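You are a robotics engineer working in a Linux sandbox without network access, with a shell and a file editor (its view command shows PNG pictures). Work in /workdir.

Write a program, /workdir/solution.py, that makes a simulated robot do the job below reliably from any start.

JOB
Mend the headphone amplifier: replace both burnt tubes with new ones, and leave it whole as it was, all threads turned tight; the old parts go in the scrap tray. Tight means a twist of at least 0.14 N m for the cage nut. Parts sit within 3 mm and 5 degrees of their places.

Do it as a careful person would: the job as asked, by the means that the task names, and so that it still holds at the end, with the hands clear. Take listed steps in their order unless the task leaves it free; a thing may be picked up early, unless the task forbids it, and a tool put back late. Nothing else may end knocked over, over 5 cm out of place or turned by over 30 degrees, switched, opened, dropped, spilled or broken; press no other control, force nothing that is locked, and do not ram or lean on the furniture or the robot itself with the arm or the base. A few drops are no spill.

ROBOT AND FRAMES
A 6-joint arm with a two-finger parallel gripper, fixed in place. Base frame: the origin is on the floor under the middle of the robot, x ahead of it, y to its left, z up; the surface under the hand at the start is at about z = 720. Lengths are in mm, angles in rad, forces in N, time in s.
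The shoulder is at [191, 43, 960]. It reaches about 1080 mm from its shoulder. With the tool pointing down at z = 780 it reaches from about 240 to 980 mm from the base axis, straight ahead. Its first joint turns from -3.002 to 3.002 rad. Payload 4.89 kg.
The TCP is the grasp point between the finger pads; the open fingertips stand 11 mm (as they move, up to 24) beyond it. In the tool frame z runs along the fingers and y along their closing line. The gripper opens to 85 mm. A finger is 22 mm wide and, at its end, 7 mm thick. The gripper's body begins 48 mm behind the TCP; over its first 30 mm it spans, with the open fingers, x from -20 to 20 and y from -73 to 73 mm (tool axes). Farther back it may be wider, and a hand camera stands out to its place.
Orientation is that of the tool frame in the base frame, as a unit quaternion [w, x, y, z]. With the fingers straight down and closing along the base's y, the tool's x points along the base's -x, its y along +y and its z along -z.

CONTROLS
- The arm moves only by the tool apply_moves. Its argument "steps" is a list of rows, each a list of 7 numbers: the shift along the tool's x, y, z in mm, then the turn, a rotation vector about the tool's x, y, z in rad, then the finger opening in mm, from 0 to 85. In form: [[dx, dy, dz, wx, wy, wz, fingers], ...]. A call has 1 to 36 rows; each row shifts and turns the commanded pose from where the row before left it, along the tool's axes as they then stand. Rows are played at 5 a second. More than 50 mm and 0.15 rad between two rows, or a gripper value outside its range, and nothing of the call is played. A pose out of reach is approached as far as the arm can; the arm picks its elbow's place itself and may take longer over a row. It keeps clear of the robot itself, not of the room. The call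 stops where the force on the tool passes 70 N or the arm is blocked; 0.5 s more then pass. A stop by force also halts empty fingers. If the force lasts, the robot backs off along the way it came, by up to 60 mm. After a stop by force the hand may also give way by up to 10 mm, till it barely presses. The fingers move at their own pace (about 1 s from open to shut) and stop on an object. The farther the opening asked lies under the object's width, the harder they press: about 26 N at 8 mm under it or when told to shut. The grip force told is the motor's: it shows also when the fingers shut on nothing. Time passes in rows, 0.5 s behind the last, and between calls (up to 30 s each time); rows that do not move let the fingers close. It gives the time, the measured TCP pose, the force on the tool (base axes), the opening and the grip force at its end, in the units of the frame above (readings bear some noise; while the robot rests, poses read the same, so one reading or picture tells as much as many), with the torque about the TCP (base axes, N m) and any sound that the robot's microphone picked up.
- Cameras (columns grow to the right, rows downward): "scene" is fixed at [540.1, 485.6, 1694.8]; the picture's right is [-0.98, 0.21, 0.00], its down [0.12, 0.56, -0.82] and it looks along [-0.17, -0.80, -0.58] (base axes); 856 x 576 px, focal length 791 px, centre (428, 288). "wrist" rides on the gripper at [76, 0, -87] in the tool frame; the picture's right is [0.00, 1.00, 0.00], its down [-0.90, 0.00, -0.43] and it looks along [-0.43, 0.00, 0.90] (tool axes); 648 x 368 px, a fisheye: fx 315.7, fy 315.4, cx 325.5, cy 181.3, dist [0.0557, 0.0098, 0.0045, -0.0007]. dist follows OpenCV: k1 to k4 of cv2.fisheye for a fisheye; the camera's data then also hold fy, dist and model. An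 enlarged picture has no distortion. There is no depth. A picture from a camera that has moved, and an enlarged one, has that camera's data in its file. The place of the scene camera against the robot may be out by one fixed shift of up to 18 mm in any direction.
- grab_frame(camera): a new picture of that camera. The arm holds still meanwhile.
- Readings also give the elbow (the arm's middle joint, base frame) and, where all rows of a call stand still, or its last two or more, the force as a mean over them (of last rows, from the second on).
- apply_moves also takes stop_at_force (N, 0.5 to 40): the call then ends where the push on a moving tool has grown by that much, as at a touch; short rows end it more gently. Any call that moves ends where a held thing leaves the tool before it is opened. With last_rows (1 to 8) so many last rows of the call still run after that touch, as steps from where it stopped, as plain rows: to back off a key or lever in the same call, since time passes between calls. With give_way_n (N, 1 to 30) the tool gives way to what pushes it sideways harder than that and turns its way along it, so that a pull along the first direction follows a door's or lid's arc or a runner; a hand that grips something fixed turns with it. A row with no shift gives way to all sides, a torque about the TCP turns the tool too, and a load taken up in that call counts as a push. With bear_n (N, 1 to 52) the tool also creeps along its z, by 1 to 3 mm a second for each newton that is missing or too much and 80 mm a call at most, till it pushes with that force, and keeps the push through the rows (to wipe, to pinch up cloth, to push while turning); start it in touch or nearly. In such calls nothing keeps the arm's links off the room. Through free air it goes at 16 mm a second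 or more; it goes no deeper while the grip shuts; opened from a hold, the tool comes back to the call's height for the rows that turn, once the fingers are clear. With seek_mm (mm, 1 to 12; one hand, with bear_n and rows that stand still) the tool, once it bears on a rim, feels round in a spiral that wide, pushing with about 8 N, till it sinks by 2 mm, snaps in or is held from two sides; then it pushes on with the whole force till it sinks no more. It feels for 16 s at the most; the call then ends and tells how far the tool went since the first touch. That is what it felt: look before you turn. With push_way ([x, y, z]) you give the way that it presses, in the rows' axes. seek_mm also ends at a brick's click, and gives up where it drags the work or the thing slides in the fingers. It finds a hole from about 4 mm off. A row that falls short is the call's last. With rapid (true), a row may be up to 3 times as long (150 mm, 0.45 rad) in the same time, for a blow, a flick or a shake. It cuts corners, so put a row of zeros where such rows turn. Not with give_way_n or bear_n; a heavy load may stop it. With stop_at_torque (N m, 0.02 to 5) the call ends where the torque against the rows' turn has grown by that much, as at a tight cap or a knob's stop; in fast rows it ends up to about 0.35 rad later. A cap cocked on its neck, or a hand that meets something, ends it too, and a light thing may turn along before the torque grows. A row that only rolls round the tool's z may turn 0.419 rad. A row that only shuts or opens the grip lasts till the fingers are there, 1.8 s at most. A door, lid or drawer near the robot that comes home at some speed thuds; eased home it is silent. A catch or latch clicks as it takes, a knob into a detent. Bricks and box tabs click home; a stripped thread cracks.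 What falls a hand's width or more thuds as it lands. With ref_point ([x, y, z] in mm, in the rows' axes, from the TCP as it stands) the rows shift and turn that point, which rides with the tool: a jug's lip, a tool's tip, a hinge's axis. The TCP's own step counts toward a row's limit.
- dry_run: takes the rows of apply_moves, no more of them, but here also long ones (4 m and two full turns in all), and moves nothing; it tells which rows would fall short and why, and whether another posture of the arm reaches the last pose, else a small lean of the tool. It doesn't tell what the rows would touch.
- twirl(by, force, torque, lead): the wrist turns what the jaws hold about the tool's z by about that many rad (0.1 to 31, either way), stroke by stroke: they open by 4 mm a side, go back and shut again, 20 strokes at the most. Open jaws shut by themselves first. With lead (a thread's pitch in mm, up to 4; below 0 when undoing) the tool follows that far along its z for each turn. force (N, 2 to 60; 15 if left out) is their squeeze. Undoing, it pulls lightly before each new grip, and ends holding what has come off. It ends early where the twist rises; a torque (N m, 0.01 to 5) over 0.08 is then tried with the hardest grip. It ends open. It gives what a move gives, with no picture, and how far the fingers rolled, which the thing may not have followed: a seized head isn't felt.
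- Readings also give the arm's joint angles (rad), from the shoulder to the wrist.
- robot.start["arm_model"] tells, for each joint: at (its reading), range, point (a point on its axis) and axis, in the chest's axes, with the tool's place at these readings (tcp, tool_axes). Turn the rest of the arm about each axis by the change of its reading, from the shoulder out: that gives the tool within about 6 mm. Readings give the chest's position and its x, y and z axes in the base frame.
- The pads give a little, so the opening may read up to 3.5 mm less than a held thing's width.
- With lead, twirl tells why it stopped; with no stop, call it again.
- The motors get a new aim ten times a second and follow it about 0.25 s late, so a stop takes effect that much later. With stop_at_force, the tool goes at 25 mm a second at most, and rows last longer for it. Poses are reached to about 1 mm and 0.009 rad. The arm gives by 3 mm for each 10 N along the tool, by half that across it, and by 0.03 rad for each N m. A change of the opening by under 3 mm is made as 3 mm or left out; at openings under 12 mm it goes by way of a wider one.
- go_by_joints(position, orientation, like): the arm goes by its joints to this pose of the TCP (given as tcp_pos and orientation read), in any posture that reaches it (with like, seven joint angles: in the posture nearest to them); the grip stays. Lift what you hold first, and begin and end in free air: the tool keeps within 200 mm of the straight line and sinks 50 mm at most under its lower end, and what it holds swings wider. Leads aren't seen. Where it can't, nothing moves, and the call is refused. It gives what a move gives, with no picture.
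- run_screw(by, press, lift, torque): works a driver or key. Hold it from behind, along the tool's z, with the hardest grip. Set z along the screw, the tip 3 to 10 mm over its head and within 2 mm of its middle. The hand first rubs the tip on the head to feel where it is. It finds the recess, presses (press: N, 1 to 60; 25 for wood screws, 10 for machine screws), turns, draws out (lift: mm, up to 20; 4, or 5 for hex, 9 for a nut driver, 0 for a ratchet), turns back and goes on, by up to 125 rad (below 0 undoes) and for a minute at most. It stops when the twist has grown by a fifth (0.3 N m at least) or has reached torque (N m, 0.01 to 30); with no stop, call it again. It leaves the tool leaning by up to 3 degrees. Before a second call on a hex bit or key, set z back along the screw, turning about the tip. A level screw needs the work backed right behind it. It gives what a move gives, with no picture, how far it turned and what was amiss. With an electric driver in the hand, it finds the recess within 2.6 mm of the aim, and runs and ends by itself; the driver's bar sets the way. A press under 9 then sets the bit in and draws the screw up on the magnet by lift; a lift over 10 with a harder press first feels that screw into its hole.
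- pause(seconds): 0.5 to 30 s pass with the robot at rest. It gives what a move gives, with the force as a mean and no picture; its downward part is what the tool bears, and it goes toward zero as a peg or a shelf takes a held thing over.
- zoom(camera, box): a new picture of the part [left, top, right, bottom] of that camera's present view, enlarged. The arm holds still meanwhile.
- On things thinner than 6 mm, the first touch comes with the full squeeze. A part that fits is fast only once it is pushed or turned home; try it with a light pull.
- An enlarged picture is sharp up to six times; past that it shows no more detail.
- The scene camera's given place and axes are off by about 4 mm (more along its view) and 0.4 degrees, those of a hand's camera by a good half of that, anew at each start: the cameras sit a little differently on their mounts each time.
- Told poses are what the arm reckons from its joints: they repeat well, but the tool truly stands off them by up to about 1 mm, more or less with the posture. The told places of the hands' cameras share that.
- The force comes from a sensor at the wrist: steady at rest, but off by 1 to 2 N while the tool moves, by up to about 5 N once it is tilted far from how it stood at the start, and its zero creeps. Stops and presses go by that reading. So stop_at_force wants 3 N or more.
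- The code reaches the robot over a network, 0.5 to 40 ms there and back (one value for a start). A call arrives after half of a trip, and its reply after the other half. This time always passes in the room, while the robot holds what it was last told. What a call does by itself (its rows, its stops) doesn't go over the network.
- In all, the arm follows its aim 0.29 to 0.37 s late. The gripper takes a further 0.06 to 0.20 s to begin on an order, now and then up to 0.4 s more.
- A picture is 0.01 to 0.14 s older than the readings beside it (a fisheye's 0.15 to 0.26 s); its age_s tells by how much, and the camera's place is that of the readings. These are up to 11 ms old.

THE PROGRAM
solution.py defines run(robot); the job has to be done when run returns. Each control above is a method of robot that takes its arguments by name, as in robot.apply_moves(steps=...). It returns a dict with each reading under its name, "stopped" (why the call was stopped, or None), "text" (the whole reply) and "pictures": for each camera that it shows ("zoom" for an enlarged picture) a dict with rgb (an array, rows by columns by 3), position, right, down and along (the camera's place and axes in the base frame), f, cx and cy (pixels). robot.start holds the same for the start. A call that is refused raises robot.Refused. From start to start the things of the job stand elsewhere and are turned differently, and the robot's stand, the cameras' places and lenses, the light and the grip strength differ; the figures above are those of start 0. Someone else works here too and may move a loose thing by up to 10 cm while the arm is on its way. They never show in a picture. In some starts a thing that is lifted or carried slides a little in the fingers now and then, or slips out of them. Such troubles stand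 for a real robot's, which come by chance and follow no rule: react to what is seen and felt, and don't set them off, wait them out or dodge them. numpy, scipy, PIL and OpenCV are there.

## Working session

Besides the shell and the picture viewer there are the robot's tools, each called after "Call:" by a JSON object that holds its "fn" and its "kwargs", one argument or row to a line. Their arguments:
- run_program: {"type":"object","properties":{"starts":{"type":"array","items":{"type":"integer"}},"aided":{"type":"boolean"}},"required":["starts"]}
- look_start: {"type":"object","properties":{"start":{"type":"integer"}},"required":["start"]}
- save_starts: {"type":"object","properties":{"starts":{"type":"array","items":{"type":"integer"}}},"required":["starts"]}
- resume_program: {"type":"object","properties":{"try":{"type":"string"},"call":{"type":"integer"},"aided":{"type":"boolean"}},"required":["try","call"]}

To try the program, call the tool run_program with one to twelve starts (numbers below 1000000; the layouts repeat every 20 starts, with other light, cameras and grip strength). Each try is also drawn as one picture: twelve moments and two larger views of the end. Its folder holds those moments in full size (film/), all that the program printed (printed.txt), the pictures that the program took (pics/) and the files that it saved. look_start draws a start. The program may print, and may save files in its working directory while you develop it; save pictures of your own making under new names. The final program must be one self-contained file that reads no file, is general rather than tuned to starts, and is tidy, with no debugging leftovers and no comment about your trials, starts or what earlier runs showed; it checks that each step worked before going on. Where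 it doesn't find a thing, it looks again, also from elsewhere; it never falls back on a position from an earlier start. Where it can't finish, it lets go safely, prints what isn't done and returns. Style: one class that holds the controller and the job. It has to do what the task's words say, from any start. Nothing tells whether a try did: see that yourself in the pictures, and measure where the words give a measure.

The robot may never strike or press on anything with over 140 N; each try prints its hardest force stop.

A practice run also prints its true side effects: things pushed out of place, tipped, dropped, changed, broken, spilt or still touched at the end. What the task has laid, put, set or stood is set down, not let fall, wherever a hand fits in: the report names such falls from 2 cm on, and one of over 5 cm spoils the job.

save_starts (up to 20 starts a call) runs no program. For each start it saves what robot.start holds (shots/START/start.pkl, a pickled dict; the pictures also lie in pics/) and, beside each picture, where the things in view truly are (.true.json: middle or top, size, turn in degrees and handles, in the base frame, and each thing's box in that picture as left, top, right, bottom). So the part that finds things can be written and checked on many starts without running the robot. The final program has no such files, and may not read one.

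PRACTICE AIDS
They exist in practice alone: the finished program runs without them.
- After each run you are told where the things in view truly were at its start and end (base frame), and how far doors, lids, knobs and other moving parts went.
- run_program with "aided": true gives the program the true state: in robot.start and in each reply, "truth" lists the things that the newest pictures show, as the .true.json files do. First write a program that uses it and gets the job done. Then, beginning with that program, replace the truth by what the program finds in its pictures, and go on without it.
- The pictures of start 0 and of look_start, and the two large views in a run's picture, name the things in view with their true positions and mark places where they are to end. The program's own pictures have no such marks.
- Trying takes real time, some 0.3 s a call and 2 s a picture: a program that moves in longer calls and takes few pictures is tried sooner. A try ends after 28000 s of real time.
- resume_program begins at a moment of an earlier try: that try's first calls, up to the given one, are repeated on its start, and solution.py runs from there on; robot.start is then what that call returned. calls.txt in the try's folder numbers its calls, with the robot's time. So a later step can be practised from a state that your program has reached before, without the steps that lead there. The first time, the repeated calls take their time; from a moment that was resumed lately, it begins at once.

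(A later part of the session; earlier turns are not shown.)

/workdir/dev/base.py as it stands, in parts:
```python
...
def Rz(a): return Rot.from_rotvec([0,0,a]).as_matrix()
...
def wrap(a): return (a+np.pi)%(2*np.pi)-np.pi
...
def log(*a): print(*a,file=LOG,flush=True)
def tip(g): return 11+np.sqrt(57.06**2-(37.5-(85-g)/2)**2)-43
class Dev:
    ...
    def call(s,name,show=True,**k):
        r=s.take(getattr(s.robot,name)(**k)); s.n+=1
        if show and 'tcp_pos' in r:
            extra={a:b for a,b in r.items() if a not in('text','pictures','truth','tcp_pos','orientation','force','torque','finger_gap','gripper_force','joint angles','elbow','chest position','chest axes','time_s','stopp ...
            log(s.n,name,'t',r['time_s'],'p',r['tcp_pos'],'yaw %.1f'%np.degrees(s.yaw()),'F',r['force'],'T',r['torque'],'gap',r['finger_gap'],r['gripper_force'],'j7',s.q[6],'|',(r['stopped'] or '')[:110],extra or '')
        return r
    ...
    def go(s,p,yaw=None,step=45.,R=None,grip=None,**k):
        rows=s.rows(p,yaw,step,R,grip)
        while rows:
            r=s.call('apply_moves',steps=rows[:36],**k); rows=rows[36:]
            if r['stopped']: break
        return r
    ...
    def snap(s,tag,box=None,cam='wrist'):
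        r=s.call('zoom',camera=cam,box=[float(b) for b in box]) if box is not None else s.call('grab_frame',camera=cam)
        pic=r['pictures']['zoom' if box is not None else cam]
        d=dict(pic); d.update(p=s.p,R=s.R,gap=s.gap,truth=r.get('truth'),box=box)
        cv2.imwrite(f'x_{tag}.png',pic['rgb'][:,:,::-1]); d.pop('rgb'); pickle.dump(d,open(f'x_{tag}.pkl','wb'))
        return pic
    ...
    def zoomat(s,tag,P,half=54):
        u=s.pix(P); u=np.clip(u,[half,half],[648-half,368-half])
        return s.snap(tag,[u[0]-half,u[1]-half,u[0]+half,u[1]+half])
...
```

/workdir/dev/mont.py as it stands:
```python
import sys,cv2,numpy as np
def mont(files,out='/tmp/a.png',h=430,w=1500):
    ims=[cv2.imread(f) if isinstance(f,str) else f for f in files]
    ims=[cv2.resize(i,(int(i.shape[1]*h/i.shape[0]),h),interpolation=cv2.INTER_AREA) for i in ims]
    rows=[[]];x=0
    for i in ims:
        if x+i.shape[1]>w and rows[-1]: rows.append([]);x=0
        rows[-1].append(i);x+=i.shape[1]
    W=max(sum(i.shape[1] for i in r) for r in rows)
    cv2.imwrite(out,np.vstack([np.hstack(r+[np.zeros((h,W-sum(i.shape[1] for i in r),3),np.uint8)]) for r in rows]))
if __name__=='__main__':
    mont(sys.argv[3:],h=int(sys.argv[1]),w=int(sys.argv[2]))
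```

```bash
cd /workdir/runs/005_start19; python3 ../../dev/mont.py 400 1850 x_capup0.png x_capparkz0.png x_ret0z.png x_tubes.png x_ret2.png x_ret3.png x_sock.png x_tube1.png x_tube2.png
```

```text
(no output)
```

View /tmp/a.png

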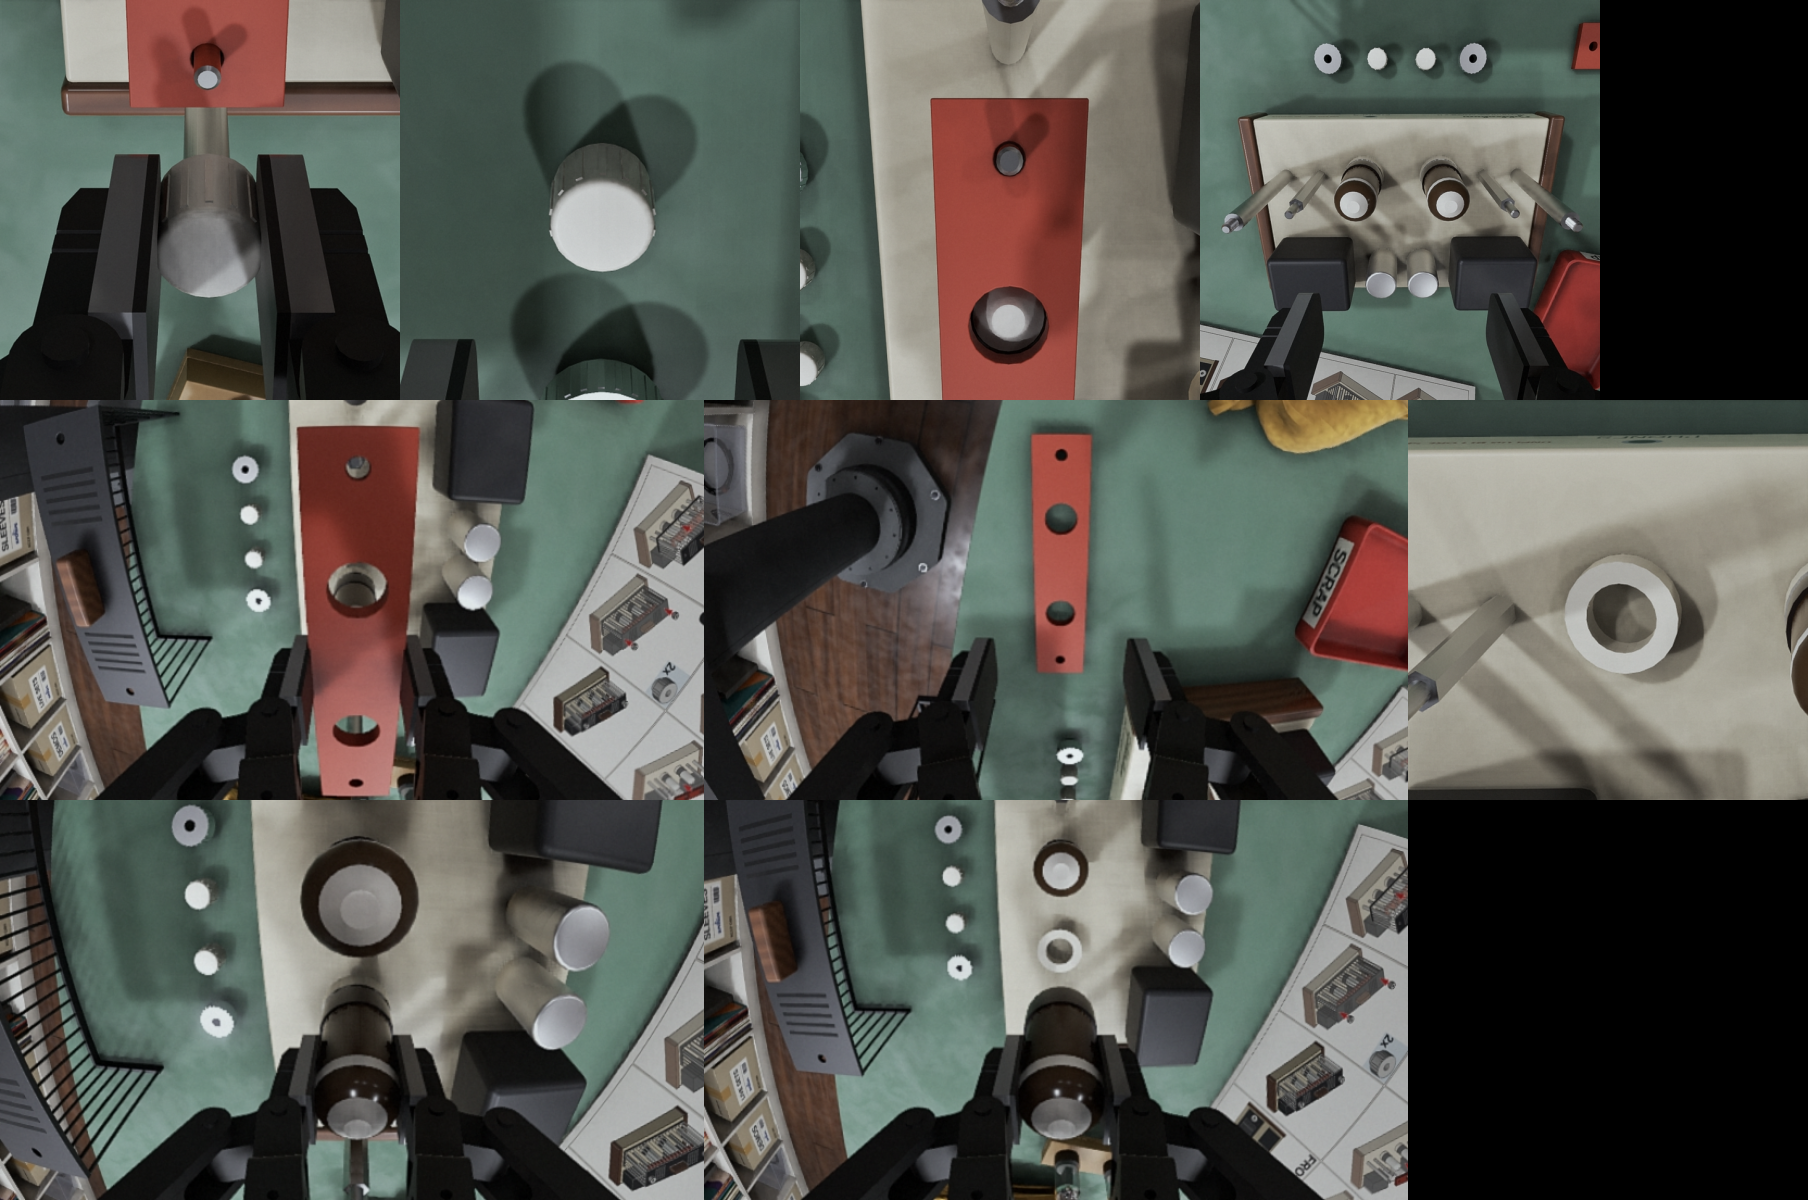

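```bash
cd /workdir; cat > dev/e4.py <<'EOF'
import time
def run(robot):
    d=Dev(robot); t0=time.time(); log('real',t0)
    first=abs(d.p[0]-306)<1
    allt={}
    def keep():
        for t in d.things:
            if 'centre' in t and 'size' in t: allt[(t['name'],tuple(np.round(np.array(t['centre'])/3)))]=t
    keep()
    az0=np.arctan2(d.p[1],d.p[0])
    azs=np.radians([-50,0,50]) if az0<0 else np.radians([50,0,-50])
    for i,az in enumerate(azs):
        d.go(Rz(az)@[560,0,1230],az,step=50); d.snap(f'arc{i}'); keep()
    G=lambda n:[t for k,t in allt.items() if k[0]==n]
    amp=G('headphone amplifier')[-1]; nuts=[np.array(t['centre']) for t in G('cage nut')[-2:]]
    cage=(nuts[0]+nuts[1])/2
    ay=np.arctan2(*(nuts[1]-nuts[0])[[1,0]])
    if abs(wrap(ay-np.radians(amp['yaw'])))>1: ay=wrap(ay+np.pi)
    A=lambda x,y,z: np.array([cage[0],cage[1],0])+Rz(ay)@[x,y,z]
    az=np.arctan2(cage[1],cage[0])
    d.go(Rz(az)@[560,0,1230],az,step=50); d.snap('over'); keep()
    d.go(A(0,0,1010),ay+np.pi/2); d.snap('c1',[150,30,500,230]);
    d.go(A(0,0,1010),ay); d.snap('c2',[200,0,450,300]);
    d.go(A(0,0,1010),ay+np.pi/2);d.go(A(0,0,1010),ay+np.pi); d.snap('c3',[200,0,450,300]);
    d.go(A(-99,0,945),ay+np.pi/2,grip=40); d.zoomat('n1',A(-99,0,892),70)
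    d.go(A(99,0,945),ay+np.pi/2); d.zoomat('n2',A(99,0,892),70); keep()
    st=G('new tube')[-2:]; P=np.mean([t['centre'] for t in st],0); sy=np.radians(st[0]['yaw'])
    az=np.arctan2(P[1],P[0]); sy=az+wrap(2*(sy+np.pi/2-az))/2
    d.go([P[0],P[1],960],sy,grip=85); d.snap('st'); d.zoomat('stz',P,80); keep()
    d.go([*st[0]['centre'][:2],860],sy+np.pi/2); d.zoomat('stz2',st[0]['centre'],80)
    if first:
        d.go([P[0],P[1],960],sy)
        rng=np.random.default_rng(0); rec=[]; cp,cR=d.p.copy(),d.R.copy()
        for i in range(50):
            v=rng.normal(size=3)*[.4,1,3,10][i%4]*(1 if i<30 else 0.3)
            if i>=40: v=np.array([0,0,2.])
            d.call('apply_moves',show=False,steps=[[*map(float,v),0,0,0,85]]); rec.append((v,d.p,d.R,d.q))
        pickle.dump((cp,cR,rec,robot.start['arm_model']),open('dead.pkl','wb'))
    log('real',time.time()-t0)
EOF
cat dev/base.py dev/e4.py > solution.py
```

```text
(no output)
```

Call:
{"fn": "run_program", "kwargs": {
  "starts": [0,2,3,4,7,11],
  "aided": true
}}

```text
start 0: the program ran to its end; ended at 86 s after 75 calls; force stops 0; side effects: none; picture: runs/006_start0/film.png
truly, at the start (base frame, mm): headphone amplifier middle [279.0, -534.0, 802.0], turned -152.0 degrees; tube retainer middle [263.0, -504.0, 848.0], turned -152.0 degrees; tube cage middle [263.0, -504.0, 833.0], turned -152.0 degrees; new tube middle [167.0, -887.0, 770.0], turned -133.0 degrees; new tube middle [214.0, -932.0, 770.0], turned -133.0 degrees; cage nut middle [350.0, -457.0, 885.0], turned -152.0 degrees; cage nut middle [175.0, -550.0, 885.0], turned -152.0 degrees; burnt tube middle [291.0, -489.0, 807.0], turned -152.0 degrees; burnt tube middle [234.0, -519.0, 807.0], turned -152.0 degrees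; scrap tray top [647.0, -540.0, 724.0], turned -126.0 degrees
truly, at the end (base frame, mm): headphone amplifier middle [279.0, -534.0, 802.0], turned -152.0 degrees; tube retainer middle [263.0, -504.0, 848.0], turned -152.0 degrees; tube cage middle [263.0, -504.0, 833.0], turned -152.0 degrees; new tube middle [167.0, -887.0, 770.0], turned -133.0 degrees; new tube middle [214.0, -932.0, 770.0], turned -133.0 degrees; cage nut middle [350.0, -457.0, 885.0], turned -152.0 degrees; cage nut middle [175.0, -550.0, 885.0], turned -152.0 degrees; burnt tube middle [291.0, -489.0, 807.0], turned -152.0 degrees; burnt tube middle [234.0, -519.0, 807.0], turned -152.0 degrees; scrap tray top [647.0, -540.0, 724.0], turned -126.0 degrees; tube stand middle [190.0, -910.0, 730.0], turned -133.0 degrees; folded tour t-shirt middle [-7.0, -970.0, 772.0], turned -135.0 degrees; folded tour t-shirt middle [-9.0, -966.0, 751.0], turned -134.0 degrees; folded tour t-shirt middle [-12.0, -970.0, 730.0], turned -136.0 degrees; amplifier leaflet middle [505.0, -861.0, 853.0], turned -137.0 degrees

start 2: the program ran to its end; ended at 33 s after 24 calls; force stops 0; side effects: none; picture: runs/006_start2/film.png
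truly, at the start (base frame, mm): headphone amplifier middle [655.0, 544.0, 802.0], turned -73.0 degrees; tube retainer middle [622.0, 535.0, 848.0], turned -73.0 degrees; tube cage middle [622.0, 535.0, 833.0], turned -73.0 degrees; new tube middle [836.0, 389.0, 770.0], turned -44.0 degrees; new tube middle [882.0, 436.0, 770.0], turned -44.0 degrees; cage nut middle [594.0, 629.0, 885.0], turned -73.0 degrees; cage nut middle [651.0, 440.0, 885.0], turned -73.0 degrees; burnt tube middle [613.0, 565.0, 807.0], turned -73.0 degrees; burnt tube middle [631.0, 504.0, 807.0], turned -73.0 degrees; scrap tray top [455.0, 840.0, 724.0], turned -44.0 degrees
truly, at the end (base frame, mm): headphone amplifier middle [655.0, 544.0, 802.0], turned -73.0 degrees; tube retainer middle [622.0, 535.0, 848.0], turned -73.0 degrees; tube cage middle [622.0, 535.0, 833.0], turned -73.0 degrees; new tube middle [836.0, 389.0, 770.0], turned -44.0 degrees; new tube middle [882.0, 436.0, 770.0], turned -44.0 degrees; cage nut middle [594.0, 629.0, 885.0], turned -73.0 degrees; cage nut middle [651.0, 440.0, 885.0], turned -73.0 degrees; burnt tube middle [613.0, 565.0, 807.0], turned -73.0 degrees; burnt tube middle [631.0, 504.0, 807.0], turned -73.0 degrees; scrap tray top [455.0, 840.0, 724.0], turned -44.0 degrees; tube stand middle [859.0, 412.0, 730.0], turned -44.0 degrees; folded tour t-shirt middle [899.0, 205.0, 772.0], turned -45.0 degrees; folded tour t-shirt middle [895.0, 203.0, 751.0], turned -44.0 degrees; folded tour t-shirt middle [900.0, 199.0, 730.0], turned -46.0 degrees; amplifier leaflet middle [850.0, 724.0, 853.0], turned -49.0 degrees

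start 3: the program ran to its end; ended at 35 s after 24 calls; force stops 0; side effects: none; picture: runs/006_start3/film.png
truly, at the start (base frame, mm): headphone amplifier middle [315.0, -528.0, 802.0], turned -129.0 degrees; tube retainer middle [289.0, -507.0, 848.0], turned -129.0 degrees; tube cage middle [289.0, -507.0, 833.0], turned -129.0 degrees; new tube middle [102.0, -548.0, 770.0], turned 162.0 degrees; new tube middle [81.0, -611.0, 770.0], turned 162.0 degrees; cage nut middle [351.0, -430.0, 885.0], turned -129.0 degrees; cage nut middle [227.0, -584.0, 885.0], turned -129.0 degrees; burnt tube middle [309.0, -482.0, 807.0], turned -129.0 degrees; burnt tube middle [269.0, -532.0, 807.0], turned -129.0 degrees; scrap tray top [597.0, -574.0, 724.0], turned -159.0 degrees
truly, at the end (base frame, mm): headphone amplifier middle [315.0, -528.0, 802.0], turned -129.0 degrees; tube retainer middle [289.0, -507.0, 848.0], turned -129.0 degrees; tube cage middle [289.0, -507.0, 833.0], turned -129.0 degrees; new tube middle [102.0, -548.0, 770.0], turned 162.0 degrees; new tube middle [81.0, -611.0, 770.0], turned 162.0 degrees; retainer cap middle [333.0, -452.0, 860.0], turned -129.0 degrees; cage nut middle [351.0, -430.0, 885.0], turned -129.0 degrees; cage nut middle [227.0, -584.0, 885.0], turned -129.0 degrees; burnt tube middle [309.0, -482.0, 807.0], turned -129.0 degrees; burnt tube middle [269.0, -532.0, 807.0], turned -129.0 degrees; scrap tray top [597.0, -574.0, 724.0], turned -159.0 degrees; tube stand middle [92.0, -579.0, 730.0], turned 162.0 degrees; folded tour t-shirt middle [-91.0, -481.0, 772.0], turned -180.0 degrees; folded tour t-shirt middle [-89.0, -477.0, 751.0], turned -179.0 degrees; folded tour t-shirt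 middle [-95.0, -477.0, 730.0], turned 179.0 degrees; amplifier leaflet middle [296.0, -804.0, 853.0], turned -179.0 degrees

start 4: the program ran to its end; ended at 36 s after 24 calls; force stops 0; side effects: none; picture: runs/006_start4/film.png
truly, at the start (base frame, mm): headphone amplifier middle [334.0, 454.0, 802.0], turned -49.0 degrees; tube retainer middle [309.0, 431.0, 848.0], turned -49.0 degrees; tube cage middle [309.0, 431.0, 833.0], turned -49.0 degrees; new tube middle [732.0, 290.0, 770.0], turned -29.0 degrees; new tube middle [764.0, 348.0, 770.0], turned -29.0 degrees; cage nut middle [243.0, 506.0, 885.0], turned -49.0 degrees; cage nut middle [374.0, 357.0, 885.0], turned -49.0 degrees; burnt tube middle [287.0, 455.0, 807.0], turned -49.0 degrees; burnt tube middle [330.0, 407.0, 807.0], turned -49.0 degrees; scrap tray top [346.0, 737.0, 724.0], turned -25.0 degrees; tour t-shirt middle [111.0, 695.0, 757.0], its own corners (two of the hem, then the upper outer ends) [[164.0, 628.0, 722.0], [87.0, 680.0, 722.0], [172.0, 778.0, 721.0], [100.0, 601.0, 721.0]], the middle of its top edge [98.0, 805.0, 727.0], 17% lying open
truly, at the end (base frame, mm): headphone amplifier middle [334.0, 454.0, 802.0], turned -49.0 degrees; tube cage middle [309.0, 431.0, 833.0], turned -49.0 degrees; new tube middle [732.0, 290.0, 770.0], turned -29.0 degrees; new tube middle [764.0, 348.0, 770.0], turned -29.0 degrees; cage nut middle [243.0, 506.0, 885.0], turned -49.0 degrees; cage nut middle [374.0, 357.0, 885.0], turned -49.0 degrees; scrap tray top [346.0, 737.0, 724.0], turned -25.0 degrees; tube stand middle [748.0, 319.0, 730.0], turned -29.0 degrees; folded tour t-shirt middle [793.0, 99.0, 772.0], turned -45.0 degrees; folded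 tour t-shirt middle [789.0, 97.0, 751.0], turned -44.0 degrees; folded tour t-shirt middle [794.0, 93.0, 730.0], turned -46.0 degrees; amplifier leaflet middle [750.0, 598.0, 853.0], turned -48.0 degrees

start 7: the program ran to its end; ended at 34 s after 24 calls; force stops 0; side effects: none; picture: runs/006_start7/film.png
truly, at the start (base frame, mm): headphone amplifier middle [578.0, 222.0, 802.0], turned -91.0 degrees; tube retainer middle [544.0, 223.0, 848.0], turned -91.0 degrees; tube cage middle [544.0, 223.0, 833.0], turned -91.0 degrees; new tube middle [765.0, 115.0, 770.0], turned -48.0 degrees; new tube middle [814.0, 159.0, 770.0], turned -48.0 degrees; cage nut middle [545.0, 322.0, 885.0], turned -91.0 degrees; cage nut middle [542.0, 124.0, 885.0], turned -91.0 degrees; burnt tube middle [544.0, 255.0, 807.0], turned -91.0 degrees; burnt tube middle [543.0, 191.0, 807.0], turned -91.0 degrees; scrap tray top [376.0, 572.0, 724.0], turned -67.0 degrees; scrap tray middle [376.0, 572.0, 734.0], turned -67.0 degrees; tour t-shirt middle [147.0, 518.0, 757.0], its own corners (two of the hem, then the upper outer ends) [[200.0, 452.0, 722.0], [122.0, 504.0, 722.0], [207.0, 601.0, 721.0], [135.0, 424.0, 721.0]], the middle of its top edge [133.0, 628.0, 727.0], 17% lying open
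truly, at the end (base frame, mm): headphone amplifier middle [578.0, 222.0, 802.0], turned -91.0 degrees; tube retainer middle [544.0, 223.0, 848.0], turned -91.0 degrees; tube cage middle [544.0, 223.0, 833.0], turned -91.0 degrees; new tube middle [765.0, 115.0, 770.0], turned -48.0 degrees; new tube middle [814.0, 159.0, 770.0], turned -48.0 degrees; retainer cap middle [543.0, 153.0, 860.0], turned -91.0 degrees; cage nut middle [542.0, 124.0, 885.0], turned -91.0 degrees; burnt tube middle [544.0, 255.0, 807.0], turned -91.0 degrees; burnt tube middle [543.0, 191.0, 807.0], turned -91.0 degrees; tube stand middle [790.0, 137.0, 730.0], turned -48.0 degrees; folded tour t-shirt middle [829.0, -78.0, 772.0], turned -45.0 degrees; folded tour t-shirt middle [825.0, -80.0, 751.0], turned -44.0 degrees; amplifier leaflet middle [736.0, 444.0, 853.0], turned -44.0 degrees

start 11: the program ran to its end; ended at 34 s after 24 calls; force stops 0; side effects: none; picture: runs/006_start11/film.png
truly, at the start (base frame, mm): headphone amplifier middle [831.0, -93.0, 802.0], turned -126.0 degrees; tube cage middle [803.0, -73.0, 833.0], turned -126.0 degrees; new tube middle [849.0, -299.0, 770.0], turned -86.0 degrees; new tube middle [915.0, -294.0, 770.0], turned -86.0 degrees; cage nut middle [861.0, 7.0, 885.0], turned -126.0 degrees; cage nut middle [745.0, -153.0, 885.0], turned -126.0 degrees; burnt tube middle [822.0, -47.0, 807.0], turned -126.0 degrees; burnt tube middle [784.0, -99.0, 807.0], turned -126.0 degrees; scrap tray top [919.0, 240.0, 724.0], turned -83.0 degrees
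truly, at the end (base frame, mm): headphone amplifier middle [831.0, -93.0, 802.0], turned -126.0 degrees; tube cage middle [803.0, -73.0, 833.0], turned -126.0 degrees; new tube middle [849.0, -299.0, 770.0], turned -86.0 degrees; new tube middle [915.0, -294.0, 770.0], turned -86.0 degrees; cage nut middle [861.0, 7.0, 885.0], turned -126.0 degrees; burnt tube middle [784.0, -99.0, 807.0], turned -126.0 degrees; scrap tray top [919.0, 240.0, 724.0], turned -83.0 degrees; tube stand middle [882.0, -296.0, 730.0], turned -86.0 degrees; folded tour t-shirt middle [781.0, -491.0, 772.0], turned -90.0 degrees; folded tour t-shirt middle [777.0, -489.0, 751.0], turned -89.0 degrees; amplifier leaflet middle [1107.0, -93.0, 853.0], turned -88.0 degrees
```

```bash
cd /workdir; grep real runs/*/log.txt | tail -12
```

```text
runs/006_start0/log.txt:real 1798283979.4889002
runs/006_start0/log.txt:real 156.69281792640686
runs/006_start11/log.txt:real 1798283977.799387
runs/006_start11/log.txt:real 86.45663857460022
runs/006_start2/log.txt:real 1798283922.666134
runs/006_start2/log.txt:real 97.38692307472229
runs/006_start3/log.txt:real 1798283921.9993377
runs/006_start3/log.txt:real 102.0405821800232
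runs/006_start4/log.txt:real 1798283913.9959273
runs/006_start4/log.txt:real 99.4581971168518
runs/006_start7/log.txt:real 1798283913.9910634
runs/006_start7/log.txt:real 97.86533713340759
```

```bash
cd /workdir/runs; python3 ../dev/mont.py 330 1750 006_start{0,2,3,4,7,11}/x_over.png 006_start0/x_arc{0,1,2}.png; python3 - <<'EOF'
import pickle,numpy as np
from scipy.spatial.transform import Rotation as Rot
np.set_printoptions(precision=2,suppress=True,linewidth=150)
cp,cR,rec,am=pickle.load(open('006_start0/dead.pkl','rb'))
c=cp.copy()
E=[]
for v,p,R,q in rec:
    c=c+cR@v; E.append(p-c)
E=np.array(E); m=E.mean(0); print(m,E.std(0))
az=np.arctan2(cp[1],cp[0]-60); M=Rot.from_rotvec([0,0,-az]).as_matrix()
for (v,p,R,q),e in list(zip(rec,E))[::1][:44]:
    print(M@cR@v,M@(e-m),np.round(np.array(q)[[0,1,3,4,5,6]]*1000).astype(int))
EOF
```

```text
[-4.88  3.32  0.21] [1.23 0.99 0.28]
[ 0.05 -0.06 -0.26] [3.68 4.39 0.25] [-1587  1319    21  1347  1573 -1553]
[ 0.51 -0.19 -0.36] [ 3.82  4.19 -0.39] [-1587  1321    21  1349  1573 -1553]
[-3.46 -3.38  2.1 ] [4.41 4.22 0.71] [-1592  1265   127  1398  1573 -1559]
[ 8.25 11.44 -0.4 ] [-0.29 -0.33  0.11] [-1581  1311    37  1361  1576 -1550]
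[0.24 0.9  0.5 ] [-0.25  0.14 -0.09] [-1581  1311    37  1363  1574 -1548]
[0.66 0.63 0.32] [-0.89 -0.39 -0.51] [-1581  1311    37  1363  1574 -1548]
[-3.29 -0.7   0.37] [-0.84  0.23  0.42] [-1581  1244   173  1431  1574 -1548]
[  4.31 -14.59  -3.45] [-1.29 -0.12  0.37] [-1597  1302    63  1381  1574 -1564]
[-0.1  -0.35  0.3 ] [-1.22  0.03 -0.33] [-1597  1304    61  1381  1574 -1564]
[ 0.61  0.83 -0.22] [-1.49  0.16 -0.41] [-1595  1311    47  1374  1574 -1564]
[1.12 2.88 0.48] [-1.87 -0.2  -0.58] [-1593  1323    21  1361  1574 -1560]
[-2.99 -4.99 -3.56] [-0.63 -0.02 -0.33] [-1599  1293    89  1395  1574 -1566]
[ 0.1   0.25 -0.31] [-0.63 -0.28  0.19] [-1599  1292    91  1396  1574 -1566]
[ 1.   -1.69 -1.5 ] [ 0.08 -0.13 -0.01] [-1600  1306    70  1389  1574 -1567]
[-2.98 -3.6  -0.8 ] [-0.4   0.19  0.29] [-1604  1250   185  1449  1574 -1573]
[-13.75   5.46 -19.7 ] [ 0.06 -0.47  0.09] [-1602  1140   456  1609  1574 -1569]
[-0.64 -0.62 -0.14] [0.7  0.16 0.13] [-1602  1140   457  1611  1574 -1569]
[ 0.21  1.19 -0.66] [-0.08 -0.05 -0.01] [-1600  1136   466  1616  1574 -1567]
[-0.52  4.   -1.3 ] [-0.13  0.06  0.19] [-1595  1133   475  1621  1574 -1564]
[10.49 -8.81  6.7 ] [-0.43 -0.26 -0.31] [-1604  1197   332  1543  1574 -1573]
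[ 0.49  0.09 -0.69] [ 0.32 -0.12  0.08] [-1604  1204   318  1536  1574 -1571]
[-0.24  0.54  0.26] [ 0.43 -0.94  0.23] [-1604  1203   319  1536  1574 -1571]
[-4.68 -4.03 -1.91] [-0.11 -0.45  0.14] [-1609  1168   394  1576  1574 -1576]
[ 3.18 21.8  -6.88] [ 0.05 -0.3  -0.47] [-1583  1190   370  1573  1576 -1552]
[ 0.18 -0.44 -0.73] [-0.16 -0.06  0.25] [-1585  1189   374  1576  1574 -1552]
[ 0.88  1.19 -0.93] [ 0.14 -0.7   0.39] [-1583  1196   358  1569  1574 -1550]
[-5.95  0.85 -0.6 ] [ 0.29 -0.37 -0.01] [-1583  1159   436  1611  1574 -1550]
[ 4.71  5.65 10.92] [-0.34 -0.41  0.07] [-1576  1185   356  1557  1576 -1543]
[-0.16  0.55 -0.23] [ 0.35 -0.02  0.2 ] [-1574  1189   351  1553  1574 -1543]
[ 0.54 -1.41 -1.68] [-0.04 -0.55  0.18] [-1578  1190   349  1555  1574 -1545]
[-1.36  0.49  0.38] [ 0.25 -0.69 -0.2 ] [-1576  1183   363  1560  1574 -1545]
[-0.36  2.29 -3.1 ] [-0.    0.02  0.2 ] [-1574  1180   379  1573  1574 -1541]
[ 0.07 -0.03  0.16] [-0.01 -0.26 -0.26] [-1574  1180   379  1573  1574 -1541]
[-0.08  0.44 -0.3 ] [ 0.07 -0.7   0.04] [-1574  1180   379  1573  1574 -1541]
[ 0.98 -0.02 -0.78] [-0.13 -0.08 -0.38] [-1573  1187   368  1567  1574 -1541]
[ 2.76  3.43 -1.86] [-0.65 -0.38  0.08] [-1569  1201   344  1559  1576 -1536]
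[-0.    0.27  0.07] [-0.65 -0.65 -0.09] [-1569  1201   344  1559  1574 -1536]
[ 0.02 -0.04 -0.06] [-0.67 -0.61  0.07] [-1569  1201   344  1559  1574 -1536]
[ 0.58 -0.73 -1.27] [-0.32 -0.51  0.34] [-1569  1206   333  1555  1574 -1538]
[-2.84 -1.74 -3.51] [-0.22 -0.42 -0.15] [-1573  1187   384  1585  1574 -1539]
[ 0.01 -0.01 -2.  ] [-0.22 -0.32 -0.15] [-1573  1187   389  1590  1574 -1539]
[ 0.01 -0.01 -2.  ] [-0.23 -0.31 -0.15] [-1573  1187   394  1595  1574 -1539]
[ 0.01 -0.01 -2.  ] [-0.03 -0.23 -0.25] [-1573  1189   398  1599  1574 -1539]
[ 0.01 -0.01 -2.  ] [-0.14 -0.21 -0.25] [-1573  1187   403  1606  1574 -1539]
```

View /tmp/a.png

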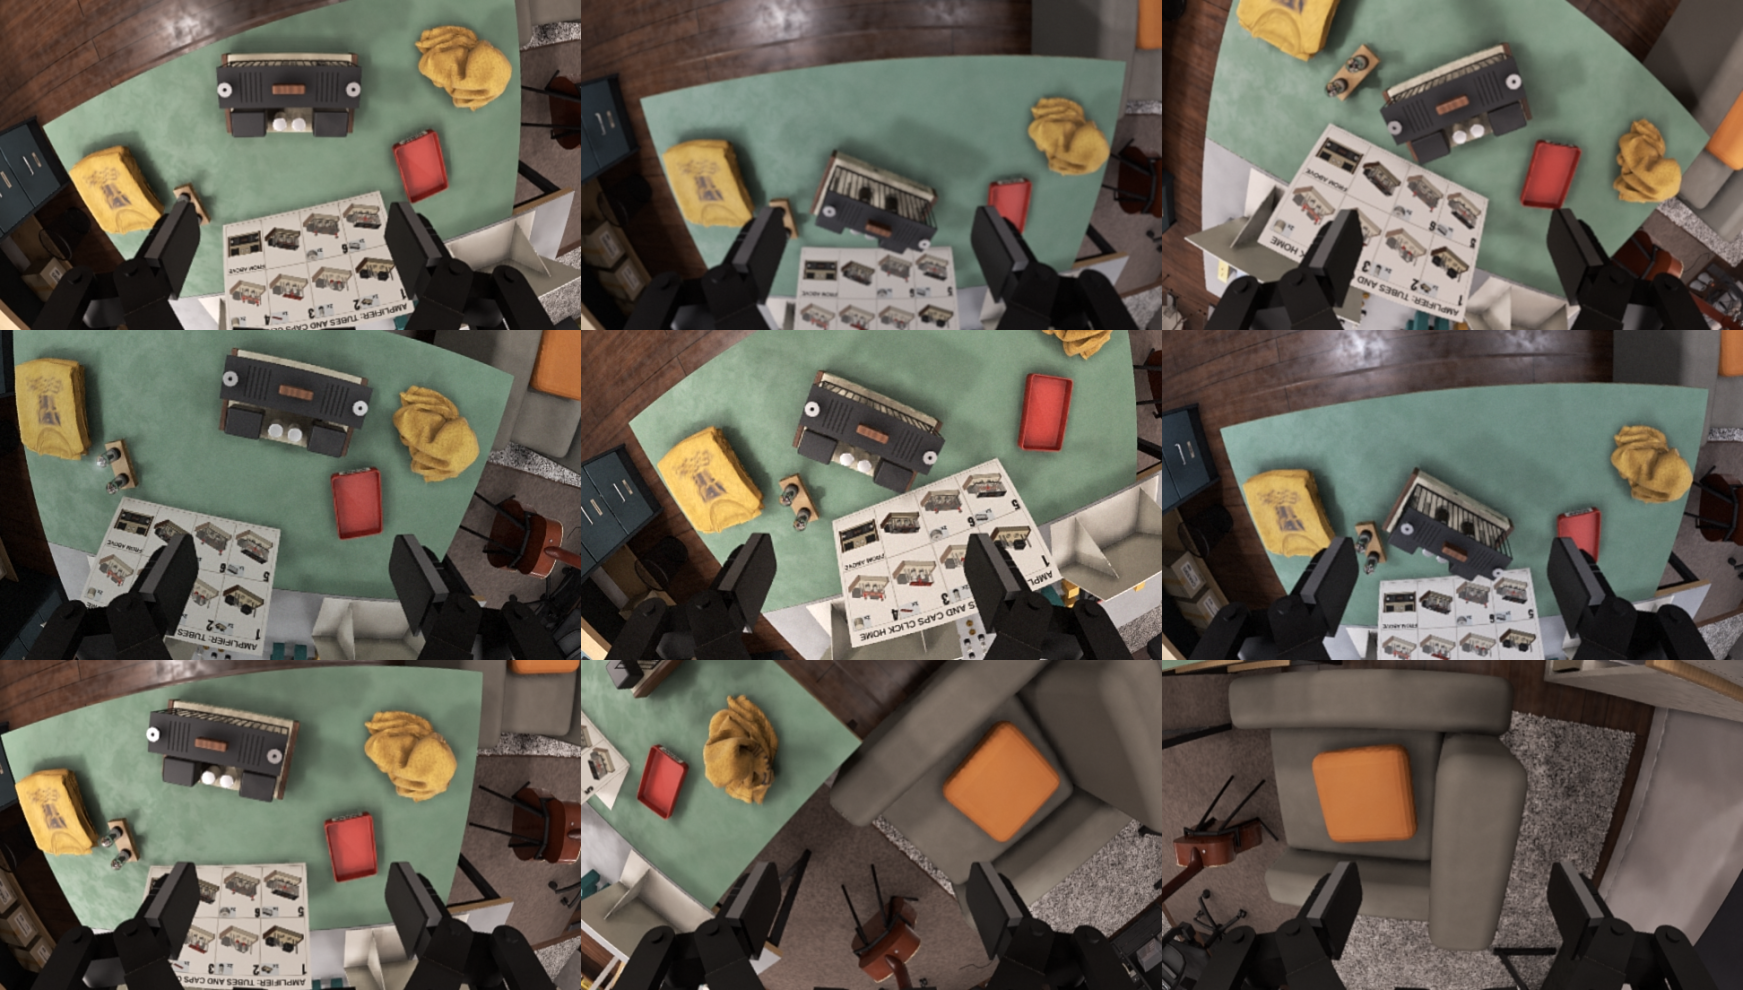

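```bash
cd /workdir
cd runs; python3 ../dev/mont.py 290 1750 006_start{0,2,3,4,7,11}/x_n1.png 006_start{0,2,3,4,7,11}/x_c1.png 006_start{0,2,3,4,7,11}/x_stz.png 006_start{0,2,3,4,7,11}/x_stz2.png
```

```text
(no output)
```

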